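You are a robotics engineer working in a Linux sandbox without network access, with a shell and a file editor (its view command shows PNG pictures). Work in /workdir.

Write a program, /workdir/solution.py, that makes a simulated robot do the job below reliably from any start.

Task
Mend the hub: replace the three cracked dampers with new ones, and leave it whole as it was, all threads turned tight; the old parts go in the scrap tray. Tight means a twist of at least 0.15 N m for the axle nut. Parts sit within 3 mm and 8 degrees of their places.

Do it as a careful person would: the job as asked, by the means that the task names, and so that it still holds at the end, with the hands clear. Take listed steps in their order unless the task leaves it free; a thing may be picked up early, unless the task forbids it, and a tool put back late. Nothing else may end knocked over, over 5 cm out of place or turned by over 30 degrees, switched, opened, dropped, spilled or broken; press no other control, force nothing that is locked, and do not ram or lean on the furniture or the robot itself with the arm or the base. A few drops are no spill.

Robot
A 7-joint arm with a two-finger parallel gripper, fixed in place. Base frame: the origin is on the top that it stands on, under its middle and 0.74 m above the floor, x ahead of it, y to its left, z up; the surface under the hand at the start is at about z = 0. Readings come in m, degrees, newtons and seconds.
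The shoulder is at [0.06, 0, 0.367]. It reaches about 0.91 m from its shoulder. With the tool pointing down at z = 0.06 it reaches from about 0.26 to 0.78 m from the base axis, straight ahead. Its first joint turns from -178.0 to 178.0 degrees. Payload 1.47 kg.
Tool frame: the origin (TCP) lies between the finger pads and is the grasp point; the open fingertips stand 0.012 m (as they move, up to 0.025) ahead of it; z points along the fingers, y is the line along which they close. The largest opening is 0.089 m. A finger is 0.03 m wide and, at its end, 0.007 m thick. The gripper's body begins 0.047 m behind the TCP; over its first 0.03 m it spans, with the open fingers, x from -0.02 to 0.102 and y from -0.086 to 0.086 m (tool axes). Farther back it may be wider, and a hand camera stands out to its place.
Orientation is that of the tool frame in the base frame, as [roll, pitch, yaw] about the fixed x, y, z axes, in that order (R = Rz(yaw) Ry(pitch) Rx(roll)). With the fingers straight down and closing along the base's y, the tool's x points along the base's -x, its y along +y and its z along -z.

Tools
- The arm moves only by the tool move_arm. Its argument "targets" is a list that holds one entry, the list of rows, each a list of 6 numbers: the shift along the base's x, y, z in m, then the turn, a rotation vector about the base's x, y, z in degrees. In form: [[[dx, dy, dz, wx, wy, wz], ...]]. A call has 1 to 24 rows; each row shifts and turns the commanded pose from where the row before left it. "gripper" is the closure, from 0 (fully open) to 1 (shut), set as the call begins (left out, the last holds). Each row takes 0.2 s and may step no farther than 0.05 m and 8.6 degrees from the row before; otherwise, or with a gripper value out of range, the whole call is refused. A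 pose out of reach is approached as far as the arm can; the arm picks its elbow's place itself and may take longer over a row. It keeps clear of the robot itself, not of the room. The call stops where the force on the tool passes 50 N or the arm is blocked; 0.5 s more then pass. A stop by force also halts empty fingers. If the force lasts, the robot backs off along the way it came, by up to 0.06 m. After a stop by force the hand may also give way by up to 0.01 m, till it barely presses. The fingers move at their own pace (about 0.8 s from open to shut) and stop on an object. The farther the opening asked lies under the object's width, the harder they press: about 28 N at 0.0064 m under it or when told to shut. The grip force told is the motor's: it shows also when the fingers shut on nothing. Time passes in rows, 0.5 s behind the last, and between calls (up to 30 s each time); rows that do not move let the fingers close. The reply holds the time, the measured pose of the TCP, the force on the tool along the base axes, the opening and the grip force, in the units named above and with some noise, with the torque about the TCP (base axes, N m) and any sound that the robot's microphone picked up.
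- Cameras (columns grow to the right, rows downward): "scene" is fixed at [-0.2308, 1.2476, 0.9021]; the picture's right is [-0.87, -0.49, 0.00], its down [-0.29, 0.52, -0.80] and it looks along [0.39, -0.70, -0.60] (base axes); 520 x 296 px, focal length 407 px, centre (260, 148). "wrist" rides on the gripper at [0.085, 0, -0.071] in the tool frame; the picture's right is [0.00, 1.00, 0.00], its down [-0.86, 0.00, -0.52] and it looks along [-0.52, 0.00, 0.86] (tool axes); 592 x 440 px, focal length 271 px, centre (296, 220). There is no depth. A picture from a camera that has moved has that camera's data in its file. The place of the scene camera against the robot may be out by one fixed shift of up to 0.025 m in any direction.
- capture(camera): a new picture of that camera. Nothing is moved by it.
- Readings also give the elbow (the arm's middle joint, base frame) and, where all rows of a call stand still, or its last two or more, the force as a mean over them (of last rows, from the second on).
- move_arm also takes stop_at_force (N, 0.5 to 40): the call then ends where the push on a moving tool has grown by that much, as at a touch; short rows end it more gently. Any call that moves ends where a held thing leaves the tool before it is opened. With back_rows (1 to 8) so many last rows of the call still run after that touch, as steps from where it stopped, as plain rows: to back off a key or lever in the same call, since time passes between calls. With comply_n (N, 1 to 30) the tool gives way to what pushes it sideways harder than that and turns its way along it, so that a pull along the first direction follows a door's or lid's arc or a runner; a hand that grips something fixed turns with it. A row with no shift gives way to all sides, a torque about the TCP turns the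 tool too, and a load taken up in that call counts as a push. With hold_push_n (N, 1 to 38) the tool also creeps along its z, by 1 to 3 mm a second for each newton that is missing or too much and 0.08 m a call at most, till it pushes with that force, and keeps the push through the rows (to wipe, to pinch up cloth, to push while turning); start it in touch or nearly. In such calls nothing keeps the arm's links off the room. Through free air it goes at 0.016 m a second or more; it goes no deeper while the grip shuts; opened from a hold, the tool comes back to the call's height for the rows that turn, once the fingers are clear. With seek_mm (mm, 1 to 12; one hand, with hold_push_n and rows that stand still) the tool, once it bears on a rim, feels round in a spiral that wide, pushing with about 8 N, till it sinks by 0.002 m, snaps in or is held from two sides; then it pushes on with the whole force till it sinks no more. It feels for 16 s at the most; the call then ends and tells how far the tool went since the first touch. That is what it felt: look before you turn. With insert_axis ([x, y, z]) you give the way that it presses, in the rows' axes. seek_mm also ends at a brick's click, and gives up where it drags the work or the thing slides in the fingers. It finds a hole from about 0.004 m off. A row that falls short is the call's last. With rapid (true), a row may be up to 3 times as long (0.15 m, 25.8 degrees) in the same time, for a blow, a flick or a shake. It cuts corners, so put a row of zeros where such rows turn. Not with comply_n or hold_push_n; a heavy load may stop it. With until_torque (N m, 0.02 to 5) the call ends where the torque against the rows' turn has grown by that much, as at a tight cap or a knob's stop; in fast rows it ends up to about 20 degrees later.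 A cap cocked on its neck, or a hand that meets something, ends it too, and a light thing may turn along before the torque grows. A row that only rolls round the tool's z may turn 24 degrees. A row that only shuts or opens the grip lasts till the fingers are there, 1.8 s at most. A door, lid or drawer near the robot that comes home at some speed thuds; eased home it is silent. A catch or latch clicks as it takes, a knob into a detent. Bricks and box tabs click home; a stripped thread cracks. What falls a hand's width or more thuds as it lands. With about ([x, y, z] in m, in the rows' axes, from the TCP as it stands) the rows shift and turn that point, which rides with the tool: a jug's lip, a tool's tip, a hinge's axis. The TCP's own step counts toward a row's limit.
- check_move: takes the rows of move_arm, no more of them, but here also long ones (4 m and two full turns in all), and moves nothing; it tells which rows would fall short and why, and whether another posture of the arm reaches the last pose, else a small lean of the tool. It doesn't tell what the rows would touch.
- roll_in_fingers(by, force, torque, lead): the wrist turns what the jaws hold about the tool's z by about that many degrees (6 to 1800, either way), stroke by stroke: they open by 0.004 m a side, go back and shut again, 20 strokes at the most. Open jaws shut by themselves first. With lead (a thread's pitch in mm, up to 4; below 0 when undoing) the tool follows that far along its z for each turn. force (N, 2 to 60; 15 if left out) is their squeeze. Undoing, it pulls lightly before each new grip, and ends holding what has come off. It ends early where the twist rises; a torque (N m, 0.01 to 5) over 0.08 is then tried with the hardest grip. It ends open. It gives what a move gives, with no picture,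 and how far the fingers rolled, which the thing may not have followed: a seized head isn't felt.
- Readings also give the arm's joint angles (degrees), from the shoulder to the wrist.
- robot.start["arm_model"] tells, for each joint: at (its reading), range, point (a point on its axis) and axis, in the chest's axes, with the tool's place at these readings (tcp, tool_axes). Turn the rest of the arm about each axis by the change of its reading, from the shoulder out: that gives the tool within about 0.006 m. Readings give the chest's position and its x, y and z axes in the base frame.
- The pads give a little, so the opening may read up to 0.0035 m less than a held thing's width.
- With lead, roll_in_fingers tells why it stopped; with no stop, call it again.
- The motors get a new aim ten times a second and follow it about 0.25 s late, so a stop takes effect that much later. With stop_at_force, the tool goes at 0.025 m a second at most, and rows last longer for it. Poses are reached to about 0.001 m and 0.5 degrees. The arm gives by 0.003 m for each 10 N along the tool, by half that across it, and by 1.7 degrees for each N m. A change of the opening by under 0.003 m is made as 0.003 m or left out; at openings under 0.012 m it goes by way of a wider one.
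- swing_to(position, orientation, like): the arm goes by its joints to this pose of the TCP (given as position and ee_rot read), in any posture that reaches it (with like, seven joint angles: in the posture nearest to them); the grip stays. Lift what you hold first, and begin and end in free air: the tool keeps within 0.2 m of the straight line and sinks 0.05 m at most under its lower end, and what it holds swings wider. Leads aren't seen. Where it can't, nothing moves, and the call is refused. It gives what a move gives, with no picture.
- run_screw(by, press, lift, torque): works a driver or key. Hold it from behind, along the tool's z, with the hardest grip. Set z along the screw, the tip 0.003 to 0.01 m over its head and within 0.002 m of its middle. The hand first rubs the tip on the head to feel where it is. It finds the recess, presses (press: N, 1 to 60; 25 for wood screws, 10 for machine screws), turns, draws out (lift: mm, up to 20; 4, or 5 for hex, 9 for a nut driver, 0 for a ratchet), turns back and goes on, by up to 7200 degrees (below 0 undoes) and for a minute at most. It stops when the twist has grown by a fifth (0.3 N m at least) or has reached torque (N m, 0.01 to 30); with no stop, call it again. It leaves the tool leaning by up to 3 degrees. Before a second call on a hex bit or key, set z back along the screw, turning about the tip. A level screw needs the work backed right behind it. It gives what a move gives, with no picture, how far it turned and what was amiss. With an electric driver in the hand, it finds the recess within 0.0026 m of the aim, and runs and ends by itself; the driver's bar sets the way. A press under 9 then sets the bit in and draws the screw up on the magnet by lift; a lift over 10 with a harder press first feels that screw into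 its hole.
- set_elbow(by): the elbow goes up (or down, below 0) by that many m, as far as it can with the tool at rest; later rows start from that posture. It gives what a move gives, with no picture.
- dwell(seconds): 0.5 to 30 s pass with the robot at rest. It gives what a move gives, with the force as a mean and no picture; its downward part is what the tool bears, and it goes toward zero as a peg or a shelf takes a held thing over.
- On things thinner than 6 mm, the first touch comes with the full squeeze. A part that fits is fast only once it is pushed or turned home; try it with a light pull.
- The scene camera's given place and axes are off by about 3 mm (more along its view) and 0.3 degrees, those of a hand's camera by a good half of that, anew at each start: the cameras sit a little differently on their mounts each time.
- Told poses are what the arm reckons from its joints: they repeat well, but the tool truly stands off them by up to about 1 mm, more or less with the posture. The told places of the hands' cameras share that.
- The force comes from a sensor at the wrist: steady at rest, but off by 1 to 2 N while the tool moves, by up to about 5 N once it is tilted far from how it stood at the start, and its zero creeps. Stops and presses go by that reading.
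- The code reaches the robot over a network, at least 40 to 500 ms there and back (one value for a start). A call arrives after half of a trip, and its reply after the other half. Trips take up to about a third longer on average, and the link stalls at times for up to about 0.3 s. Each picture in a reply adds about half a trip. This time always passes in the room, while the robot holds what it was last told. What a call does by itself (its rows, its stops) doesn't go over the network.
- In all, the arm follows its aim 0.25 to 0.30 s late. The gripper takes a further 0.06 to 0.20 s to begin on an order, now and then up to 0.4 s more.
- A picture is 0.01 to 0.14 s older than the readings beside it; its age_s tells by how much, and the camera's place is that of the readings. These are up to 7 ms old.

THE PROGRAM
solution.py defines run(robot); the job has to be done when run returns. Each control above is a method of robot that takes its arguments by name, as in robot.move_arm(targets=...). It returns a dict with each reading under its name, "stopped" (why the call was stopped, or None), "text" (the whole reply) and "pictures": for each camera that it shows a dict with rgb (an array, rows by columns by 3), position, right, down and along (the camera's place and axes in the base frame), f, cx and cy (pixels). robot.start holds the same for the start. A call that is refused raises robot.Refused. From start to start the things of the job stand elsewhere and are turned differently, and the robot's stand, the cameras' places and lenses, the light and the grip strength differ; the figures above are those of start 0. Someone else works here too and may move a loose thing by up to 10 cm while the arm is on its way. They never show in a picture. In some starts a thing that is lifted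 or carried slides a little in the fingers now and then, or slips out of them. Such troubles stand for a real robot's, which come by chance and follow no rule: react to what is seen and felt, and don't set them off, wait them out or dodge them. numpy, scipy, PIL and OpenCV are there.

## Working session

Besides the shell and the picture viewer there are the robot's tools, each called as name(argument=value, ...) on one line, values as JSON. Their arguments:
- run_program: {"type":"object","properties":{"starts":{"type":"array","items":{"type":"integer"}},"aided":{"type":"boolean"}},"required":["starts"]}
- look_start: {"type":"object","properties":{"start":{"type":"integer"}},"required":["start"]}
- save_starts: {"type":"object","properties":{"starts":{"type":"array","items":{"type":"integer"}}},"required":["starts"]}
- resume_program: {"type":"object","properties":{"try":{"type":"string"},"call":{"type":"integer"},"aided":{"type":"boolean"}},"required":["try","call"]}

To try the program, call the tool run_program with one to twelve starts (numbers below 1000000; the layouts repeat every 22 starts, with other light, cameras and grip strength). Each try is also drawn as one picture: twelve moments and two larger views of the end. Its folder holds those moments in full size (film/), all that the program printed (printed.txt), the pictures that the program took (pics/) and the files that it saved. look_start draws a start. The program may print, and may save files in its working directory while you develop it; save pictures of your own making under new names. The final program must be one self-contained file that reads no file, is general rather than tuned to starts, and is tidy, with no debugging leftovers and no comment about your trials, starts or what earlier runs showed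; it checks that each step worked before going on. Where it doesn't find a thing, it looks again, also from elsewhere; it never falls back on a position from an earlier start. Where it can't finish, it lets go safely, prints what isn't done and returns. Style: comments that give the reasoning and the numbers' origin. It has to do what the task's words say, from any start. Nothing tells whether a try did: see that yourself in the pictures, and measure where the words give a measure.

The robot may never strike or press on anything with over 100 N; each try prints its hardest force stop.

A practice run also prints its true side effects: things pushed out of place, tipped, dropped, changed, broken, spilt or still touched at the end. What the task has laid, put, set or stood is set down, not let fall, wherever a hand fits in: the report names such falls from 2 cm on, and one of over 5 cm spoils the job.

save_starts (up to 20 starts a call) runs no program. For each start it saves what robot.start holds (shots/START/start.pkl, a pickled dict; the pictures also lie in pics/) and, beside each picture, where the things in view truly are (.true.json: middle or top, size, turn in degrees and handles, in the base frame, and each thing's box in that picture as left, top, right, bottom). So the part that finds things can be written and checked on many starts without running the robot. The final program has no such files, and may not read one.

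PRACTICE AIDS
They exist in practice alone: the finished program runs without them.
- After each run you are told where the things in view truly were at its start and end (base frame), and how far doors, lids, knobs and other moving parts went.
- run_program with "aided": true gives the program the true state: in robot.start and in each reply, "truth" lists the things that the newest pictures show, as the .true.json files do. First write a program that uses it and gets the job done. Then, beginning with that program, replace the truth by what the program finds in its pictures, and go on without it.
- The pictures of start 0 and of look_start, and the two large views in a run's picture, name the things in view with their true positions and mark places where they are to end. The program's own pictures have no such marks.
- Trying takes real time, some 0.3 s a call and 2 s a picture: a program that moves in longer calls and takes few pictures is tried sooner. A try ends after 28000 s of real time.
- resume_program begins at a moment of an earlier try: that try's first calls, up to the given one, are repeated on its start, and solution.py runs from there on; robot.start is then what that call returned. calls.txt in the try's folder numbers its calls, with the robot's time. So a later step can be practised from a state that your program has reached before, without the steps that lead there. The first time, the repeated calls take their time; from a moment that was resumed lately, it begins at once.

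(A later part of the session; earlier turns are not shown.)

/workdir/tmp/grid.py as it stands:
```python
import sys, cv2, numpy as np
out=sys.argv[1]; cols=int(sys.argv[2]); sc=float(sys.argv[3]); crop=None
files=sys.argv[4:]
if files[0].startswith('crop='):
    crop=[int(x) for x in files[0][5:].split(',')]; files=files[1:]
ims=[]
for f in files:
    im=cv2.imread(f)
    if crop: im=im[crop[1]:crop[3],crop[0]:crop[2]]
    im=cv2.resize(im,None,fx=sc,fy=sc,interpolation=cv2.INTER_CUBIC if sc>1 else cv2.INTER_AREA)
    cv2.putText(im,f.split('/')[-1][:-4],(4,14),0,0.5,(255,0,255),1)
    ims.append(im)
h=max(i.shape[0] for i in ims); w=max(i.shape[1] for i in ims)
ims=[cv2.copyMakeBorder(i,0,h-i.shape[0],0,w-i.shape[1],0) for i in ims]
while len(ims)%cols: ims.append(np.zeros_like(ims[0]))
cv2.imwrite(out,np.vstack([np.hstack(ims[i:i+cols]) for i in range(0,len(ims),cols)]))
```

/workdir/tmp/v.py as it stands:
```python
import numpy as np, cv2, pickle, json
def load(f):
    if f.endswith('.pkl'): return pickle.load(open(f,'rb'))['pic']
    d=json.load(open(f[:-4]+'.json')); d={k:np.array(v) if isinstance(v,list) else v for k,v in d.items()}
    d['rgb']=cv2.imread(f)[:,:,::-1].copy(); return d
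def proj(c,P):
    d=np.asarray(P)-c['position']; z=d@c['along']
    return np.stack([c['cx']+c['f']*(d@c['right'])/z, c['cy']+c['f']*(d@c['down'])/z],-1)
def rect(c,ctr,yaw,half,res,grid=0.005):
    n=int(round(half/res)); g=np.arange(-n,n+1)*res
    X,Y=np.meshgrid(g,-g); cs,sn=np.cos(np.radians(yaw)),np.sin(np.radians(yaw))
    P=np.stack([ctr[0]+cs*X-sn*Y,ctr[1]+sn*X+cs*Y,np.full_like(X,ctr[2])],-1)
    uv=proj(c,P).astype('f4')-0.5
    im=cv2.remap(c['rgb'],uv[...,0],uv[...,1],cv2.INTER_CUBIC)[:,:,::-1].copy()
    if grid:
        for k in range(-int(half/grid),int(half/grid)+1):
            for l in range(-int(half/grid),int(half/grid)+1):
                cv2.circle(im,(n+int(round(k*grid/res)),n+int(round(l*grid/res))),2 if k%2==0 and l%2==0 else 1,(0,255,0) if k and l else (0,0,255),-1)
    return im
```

View /workdir/tmp/g2.png

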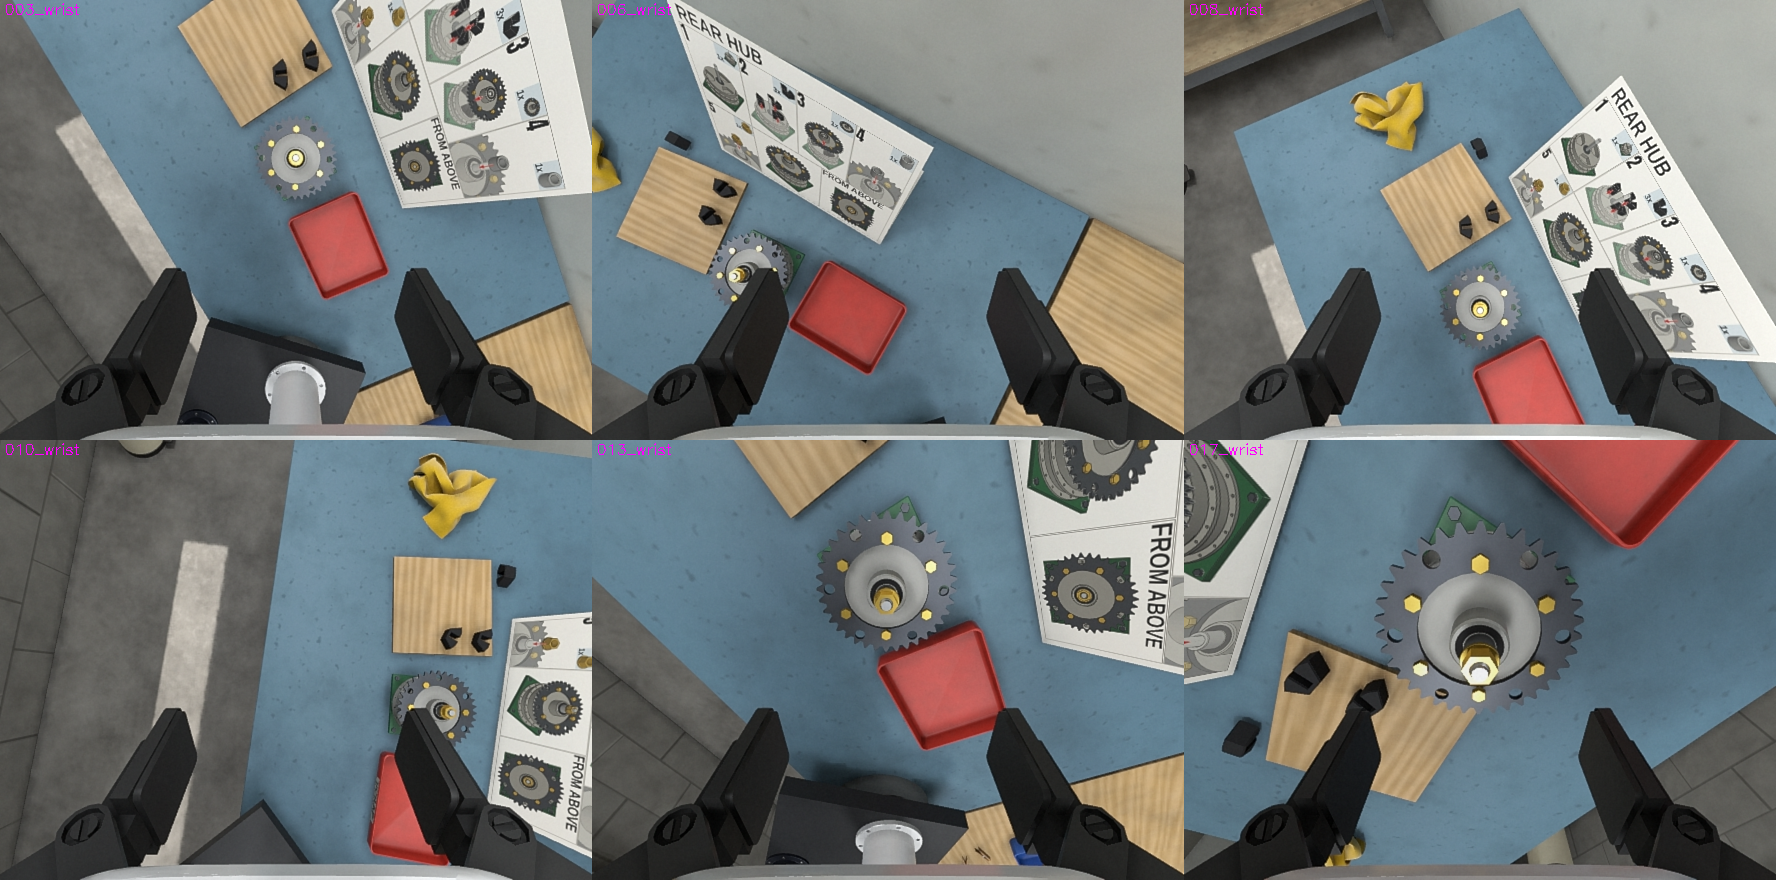

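View /workdir/tmp/h2.png

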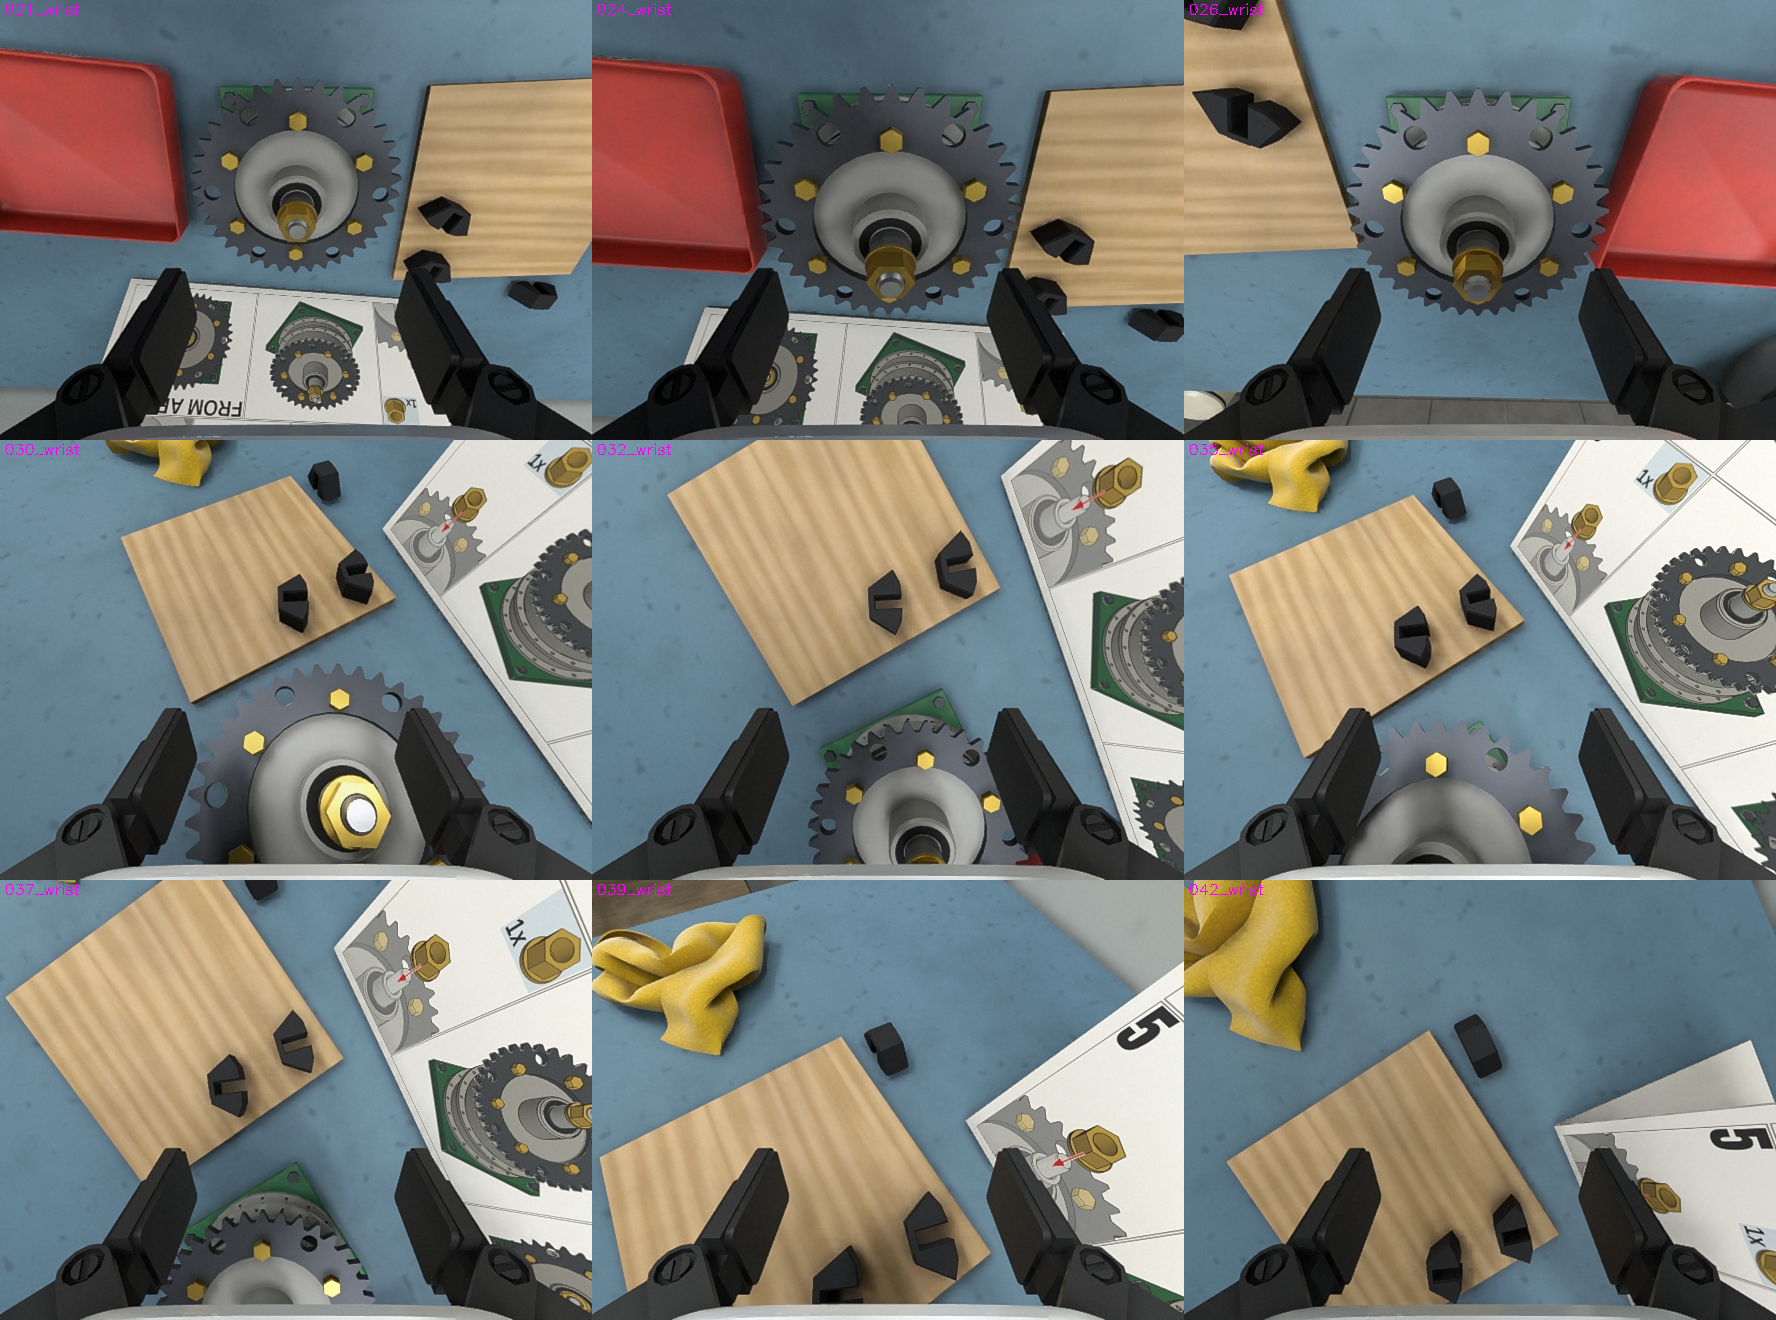

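View /workdir/tmp/g8.png

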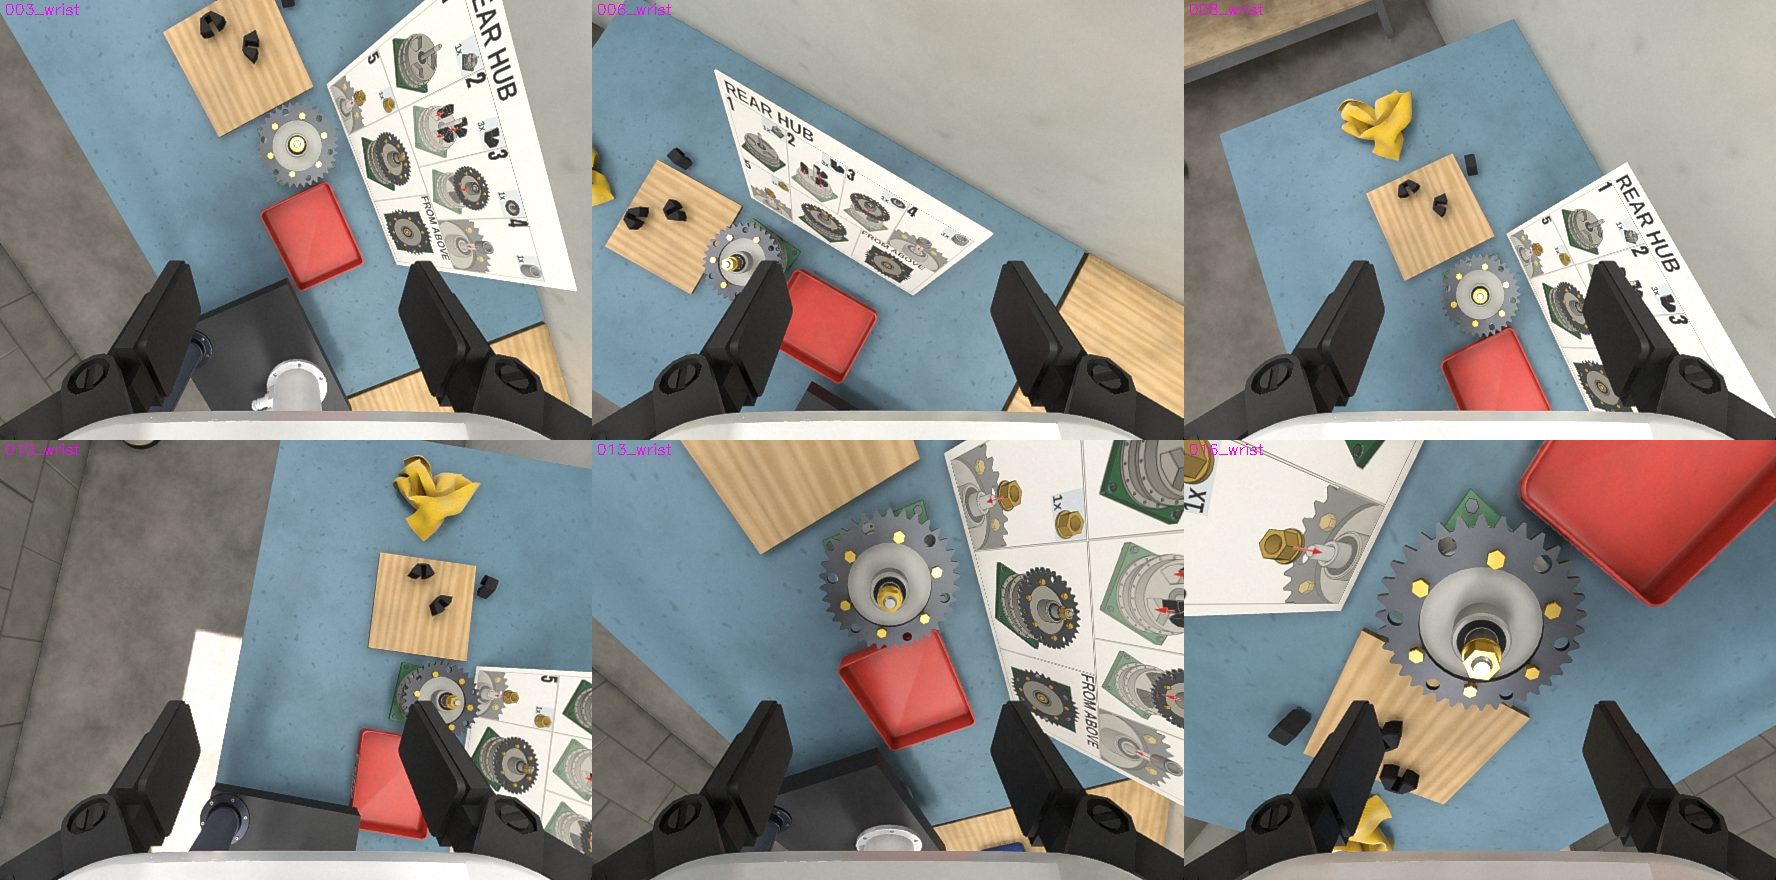

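View /workdir/tmp/h10.png

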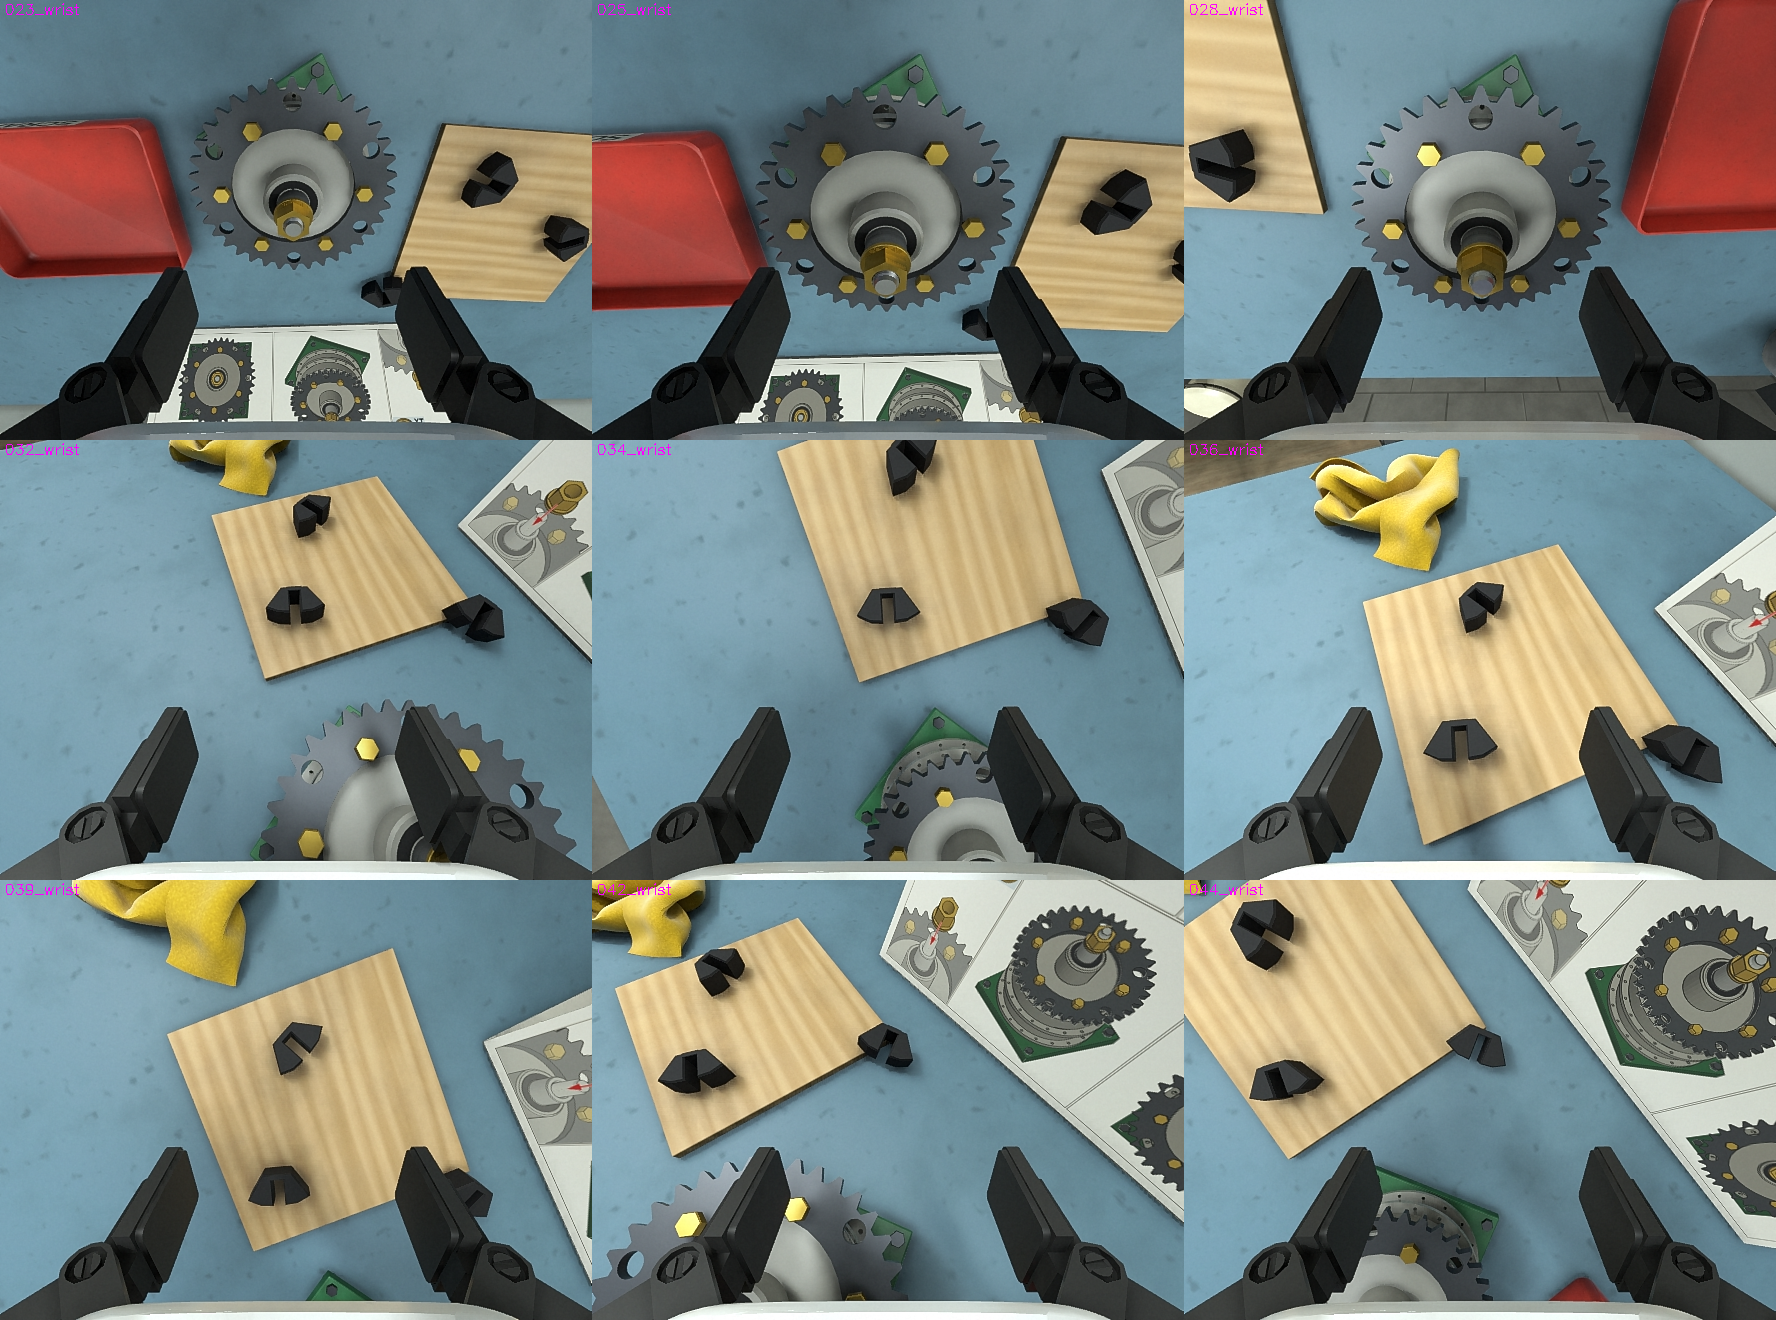

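```bash
cd /workdir && python3 - <<'E'
import pickle, json, glob, numpy as np
for s in list(range(24))+[44,45]:
    st=pickle.load(open(f'shots/{s}/start.pkl','rb'))
    T={}
    for f in glob.glob(f'shots/{s}/pics/*.true.json'):
        d=json.load(open(f))
        d=d if isinstance(d,list) else d.get('things',d)
        for t in d:
            if 'centre' in t: T[(t['name'],tuple(t['centre']))]=t
    g=lambda n:[t for t in T.values() if t['name']==n]
    hub=np.array(g('rear hub')[0]['centre'][:2])
    out=f"{s:2d} chest {st['chest position']} f={st['pictures']['wrist']['f']:.0f} hub {hub}"
    if g('leaflet'):
        L=g('leaflet')[0]; y=np.radians(L['yaw']); ex=np.array([np.cos(y),np.sin(y)]); ey=np.array([-np.sin(y),np.cos(y)])
        loc=lambda p:((np.array(p[:2])-L['centre'][:2])@ex,-(np.array(p[:2])-L['centre'][:2])@ey-0.0965)
        out+=' hubL (%.2f %.3f)'%loc(hub)
        out+=' robotL (%.2f %.2f)'%loc([0.06,0])
        for t in g('scrap tray'): out+=' tray(%.2f %.2f)'%loc(t['centre'])
        for t in g('new damper'): out+=' d(%.2f %.2f)'%loc(t['centre'])
    print(out)
print(st['arm_model'])
print(st['pictures']['wrist'].keys())
E
```

```text
 0 chest [0.0001, -0.0001, 0.3669] f=271 hub [0.362 0.386]
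 1 chest [-0.0001, -0.0001, 0.3672] f=271 hub [ 0.394 -0.223] hubL (0.02 0.208) robotL (0.35 0.45) tray(0.24 0.15) d(-0.22 0.16) d(-0.15 0.18) d(-0.27 0.03)
 2 chest [-0.0001, -0.0001, 0.367] f=271 hub [0.508 0.149] hubL (0.02 0.174) robotL (0.45 0.36) tray(0.23 0.16) d(-0.14 0.14) d(-0.15 0.07) d(-0.30 0.03)
 3 chest [0.0, 0.0001, 0.367] f=271 hub [ 0.209 -0.49 ] hubL (-0.08 0.154) robotL (0.39 0.36) d(-0.20 0.25) d(-0.32 0.23) d(-0.28 0.13)
 4 chest [-0.0, -0.0, 0.367] f=271 hub [0.561 0.104]
 5 chest [0.0001, -0.0001, 0.367] f=271 hub [0.363 0.488] hubL (0.00 0.115) robotL (0.49 0.42) tray(0.23 0.20) d(-0.30 0.18) d(-0.13 0.15) d(-0.22 0.24)
 6 chest [0.0001, -0.0, 0.367] f=271 hub [ 0.398 -0.376] hubL (0.00 0.100) robotL (0.35 0.47) tray(0.22 0.21) d(-0.17 0.23) d(-0.24 0.22) d(-0.10 0.19)
 7 chest [-0.0, -0.0001, 0.3671] f=271 hub [ 0.396 -0.342]
 8 chest [-0.0, -0.0002, 0.3669] f=271 hub [0.266 0.447] hubL (-0.12 0.105) robotL (0.33 0.30) tray(0.07 0.15) d(-0.39 0.01) d(-0.39 0.16) d(-0.33 0.11)
 9 chest [-0.0001, -0.0002, 0.3672] f=271 hub [ 0.252 -0.525]
10 chest [0.0001, 0.0001, 0.3671] f=271 hub [ 0.191 -0.486]
11 chest [-0.0003, -0.0001, 0.367] f=271 hub [0.26  0.339]
12 chest [-0.0, 0.0002, 0.3668] f=271 hub [0.289 0.358]
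13 chest [-0.0002, 0.0, 0.367] f=271 hub [0.136 0.567] hubL (-0.03 0.373) robotL (0.45 0.06) d(-0.17 0.07) d(-0.15 0.14) d(-0.19 0.23)
14 chest [-0.0001, 0.0, 0.3672] f=271 hub [0.239 0.482]
15 chest [-0.0001, -0.0002, 0.3669] f=271 hub [0.454 0.236]
16 chest [-0.0001, -0.0002, 0.3669] f=271 hub [0.072 0.534] hubL (-0.01 0.125) robotL (-0.38 0.51) d(-0.27 0.19) d(-0.19 0.21) d(-0.15 0.13)
17 chest [-0.0, -0.0002, 0.367] f=271 hub [0.259 0.41 ]
18 chest [-0.0, -0.0001, 0.3669] f=271 hub [0.462 0.233]
19 chest [-0.0001, -0.0001, 0.3669] f=271 hub [0.22 0.49]
20 chest [-0.0, -0.0001, 0.3671] f=271 hub [0.435 0.19 ] hubL (-0.09 0.210) robotL (0.30 0.36) tray(0.13 0.16) d(-0.28 0.20) d(-0.21 0.13) d(-0.38 0.10)
21 chest [-0.0001, 0.0, 0.3671] f=271 hub [0.502 0.167]
22 chest [0.0, -0.0, 0.367] f=271 hub [0.363 0.386]
23 chest [-0.0001, -0.0001, 0.367] f=271 hub [ 0.394 -0.223]
44 chest [0.0001, 0.0001, 0.3669] f=271 hub [0.362 0.386] hubL (0.00 0.116) robotL (0.39 0.42) d(-0.32 0.19) d(-0.23 0.14) d(-0.13 0.23)
45 chest [0.0001, 0.0, 0.367] f=271 hub [ 0.394 -0.223]
{'at': [-74.07, -56.51, 42.11, 129.34, 34.43, 97.55, 137.5], 'range': [[-175.0, 175.0], [-116.0, 118.0], [-175.0, 175.0], [-3.0, 181.0], [-175.0, 175.0], [-95.0, 178.0], [-175.0, 175.0]], 'point': [[0.06, 0.0, 0.0], [0.06, 0.0, 0.0], [-0.0071, 0.235, 0.1617], [0.0327, 0.224, 0.1942], [0.3064, 0.0321, 0.3018], [0.3064, 0.0321, 0.3018], [0.3623, -0.019, 0.2046]], 'axis': [[0.0, 0.0, 1.0], [0.9616, 0.2744, 0.0], [-0.2289, 0.802, 0.5517], [0.6119, 0.5593, -0.5592], [0.7306, -0.6705, 0.1288], [0.676, 0.7369, 0.0019], [-0.0007, 0.0032, -1.0]], 'slides': [False, False, False, False, False, False, False], 'tcp': [0.3622, -0.0185, 0.0548], 'tool_axes': [[-1.0, 0.0005, 0.0007], [0.0005, 1.0, 0.0032], [-0.0007, 0.0032, -1.0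]]}
dict_keys(['position', 'right', 'down', 'along', 'f', 'cx', 'cy', 'age_s', 'rgb'])
```

```bash
cd /workdir && grep -h swing runs/013_start*/printed.txt | cut -c1-200; cat runs/013_start8/calls.txt | cut -c1-150 | head -20; ls runs/008_start0 runs/009_start0 runs/010_start0 runs/011_start0 | grep png | tr '\n' ' '
```

```text
swing [-75. -30.   0. 123.   0.  67.  -0.] 0.0000 5.3 [0.164, -0.3864, 0.4995] [-75.3, -30.2, 0.2, 123.3, 0.5, 66.8, -0.2] None []
swing [ 70. -30.   0. 123.   0.  67.  -0.] 0.0000 4.4 [0.1992, 0.3749, 0.4996] [67.0, -30.1, 1.9, 123.2, 1.4, 67.1, -1.3] None []
swing [ 18. -30.   0. 123.  -0.  67.  -0.] 0.0000 4.8 [0.4395, 0.1265, 0.5001] [17.8, -30.2, 0.4, 123.2, 0.4, 67.0, -0.6] None []
swing [ 65. -30.   0. 123.   0.  67.   0.] 0.0000 4.2 [0.2275, 0.3636, 0.5004] [63.1, -30.0, 1.5, 123.0, 1.2, 67.2, -1.0] None []
1 1.4 s move_arm
2 4.2 s swing_to
3 4.3 s capture
4 6.1 s move_arm
5 6.2 s capture
6 8.2 s move_arm
7 8.2 s capture
8 10.3 s move_arm
9 10.3 s capture
10 13.4 s move_arm
11 13.4 s capture
12 14.4 s set_elbow
13 18.2 s move_arm
14 18.3 s capture
15 20.1 s move_arm
16 20.2 s capture
17 22.6 s move_arm
18 22.6 s capture
19 23.7 s move_arm
20 23.7 s capture
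film.png in_a.png in_b.png in_c.png in_d.png nut_up.png pull8.png pull9.png put0.png put1.png put2.png sk_above.png sk_at.png sk_up.png sk_up_scene.png sp_above.png sp_at.png sp_up.png d0_above.png d0_grip.png d0_put.png d0_touch.png d0_up.png d1_above.png d1_grip.png d1_put.png d1_touch.png d1_up.png film.png in_c.png in_d.png film.png in_c.png n0_above.png n0_at.png n0_done.png n0_grip.png n0_in.png n0_over.png n0_up.png n1_above.png n1_at.png n1_done.png n1_grip.png n1_in.png n1_over.png n1_up.png n2_above.png n2_at.png n2_done.png n2_grip.png n2_in.png n2_over.png n2_up.png film.png n_above.png n_done.png n_grip.png n_high.png n_in.png n_over.png n_up.png sk_in.png sk_over.png sk_up.png 
```

```bash
cd /workdir && cat >> tmp/v.py <<'E'
def ray(c,u,v):
    d=np.array(c['along'])+np.array(c['right'])*(u-c['cx'])/c['f']+np.array(c['down'])*(v-c['cy'])/c['f']
    return np.array(c['position']),d/np.linalg.norm(d)
def tri(*obs):
    A=np.zeros((3,3));b=np.zeros(3)
    for c,u,v in obs:
        o,d=ray(c,u,v); M=np.eye(3)-np.outer(d,d); A+=M; b+=M@o
    return np.linalg.solve(A,b)
def onz(c,u,v,z):
    o,d=ray(c,u,v); return o+d*(z-o[2])/d[2]
E
python3 - <<'E'
import sys; sys.path.insert(0,'/workdir/tmp')
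from v import *
L=lambda s,n:load(f'/workdir/runs/013_start{s}/{n}.pkl')
a,b,c=L(8,'s0'),L(8,'s1'),L(8,'s2')
ctr=np.array([0.465,0.325,0]); y=np.radians(-91); R=np.array([[np.cos(y),np.sin(y),0],[-np.sin(y),np.cos(y),0],[0,0,1]])
f=lambda p:print((R@(p-ctr)).round(3))
f(tri((a,576,290),(b,400,233)))
f(tri((a,396,265),(b,321,295)))
f(tri((a,328,83),(c,323,234)))
f(tri((b,123,69),(c,443,163)))
# stand plate corners
print(tri((a,288,281),(b,812-592,383)), tri((a,288,281),(L(8,'h0'),878-592,748-440)))
print(onz(a,288,288,0.1),onz(a,288,281,0.0))
a=L(2,'s0'); h=L(2,'h0')
print(tri((a,209,318),(h,781-592,778-440)),tri((a,363,362),(h,967-592,810-440)))
E
python3 tmp/grid.py tmp/a.png 2 1.7 shots/{8,13,5,16}/pics/000_scene.png
```

```text
[0.21  0.058 0.263]
[ 0.214 -0.094 -0.   ]
[-0.207 -0.094  0.015]
[-0.21   0.058  0.261]
[0.13916444 0.21082172 0.0740346 ] [0.13465528 0.20344136 0.05821538]
[0.13747807 0.20651042 0.1       ] [0.12207766 0.18059672 0.        ]
[0.13823415 0.21896407 0.07547983] [ 0.13968183 -0.13325842  0.06874121]
```

View /workdir/tmp/a.png

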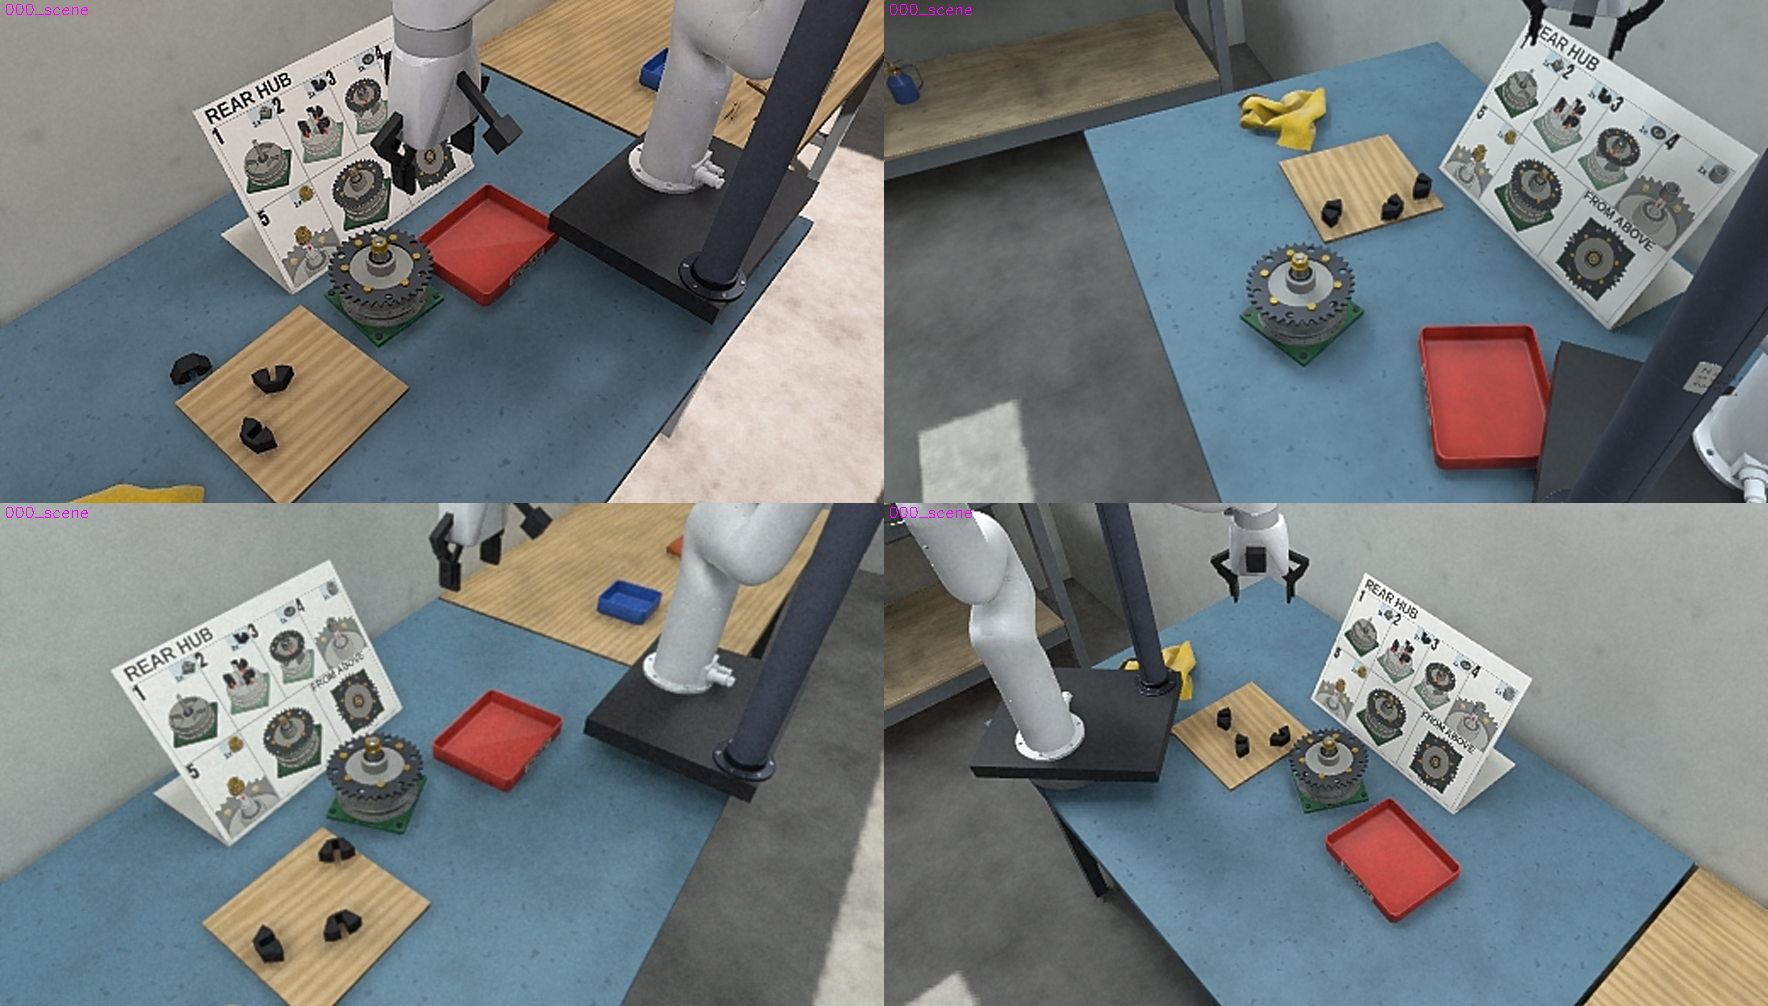

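```bash
cd /workdir && python3 tmp/grid.py tmp/a.png 3 1.0 runs/012_start0/{sp_above,sp_at,sp_over,nut_above,nut_at,nut_over}.png runs/011_start0/{sk_up,sk_over,sk_in}.png;  python3 tmp/grid.py tmp/b.png 3 1.0 runs/008_start0/{in_a,in_c}.png runs/009_start0/in_c.png runs/010_start0/n0_{above,grip,up,over,in,done}.png
```

```text
(no output)
```

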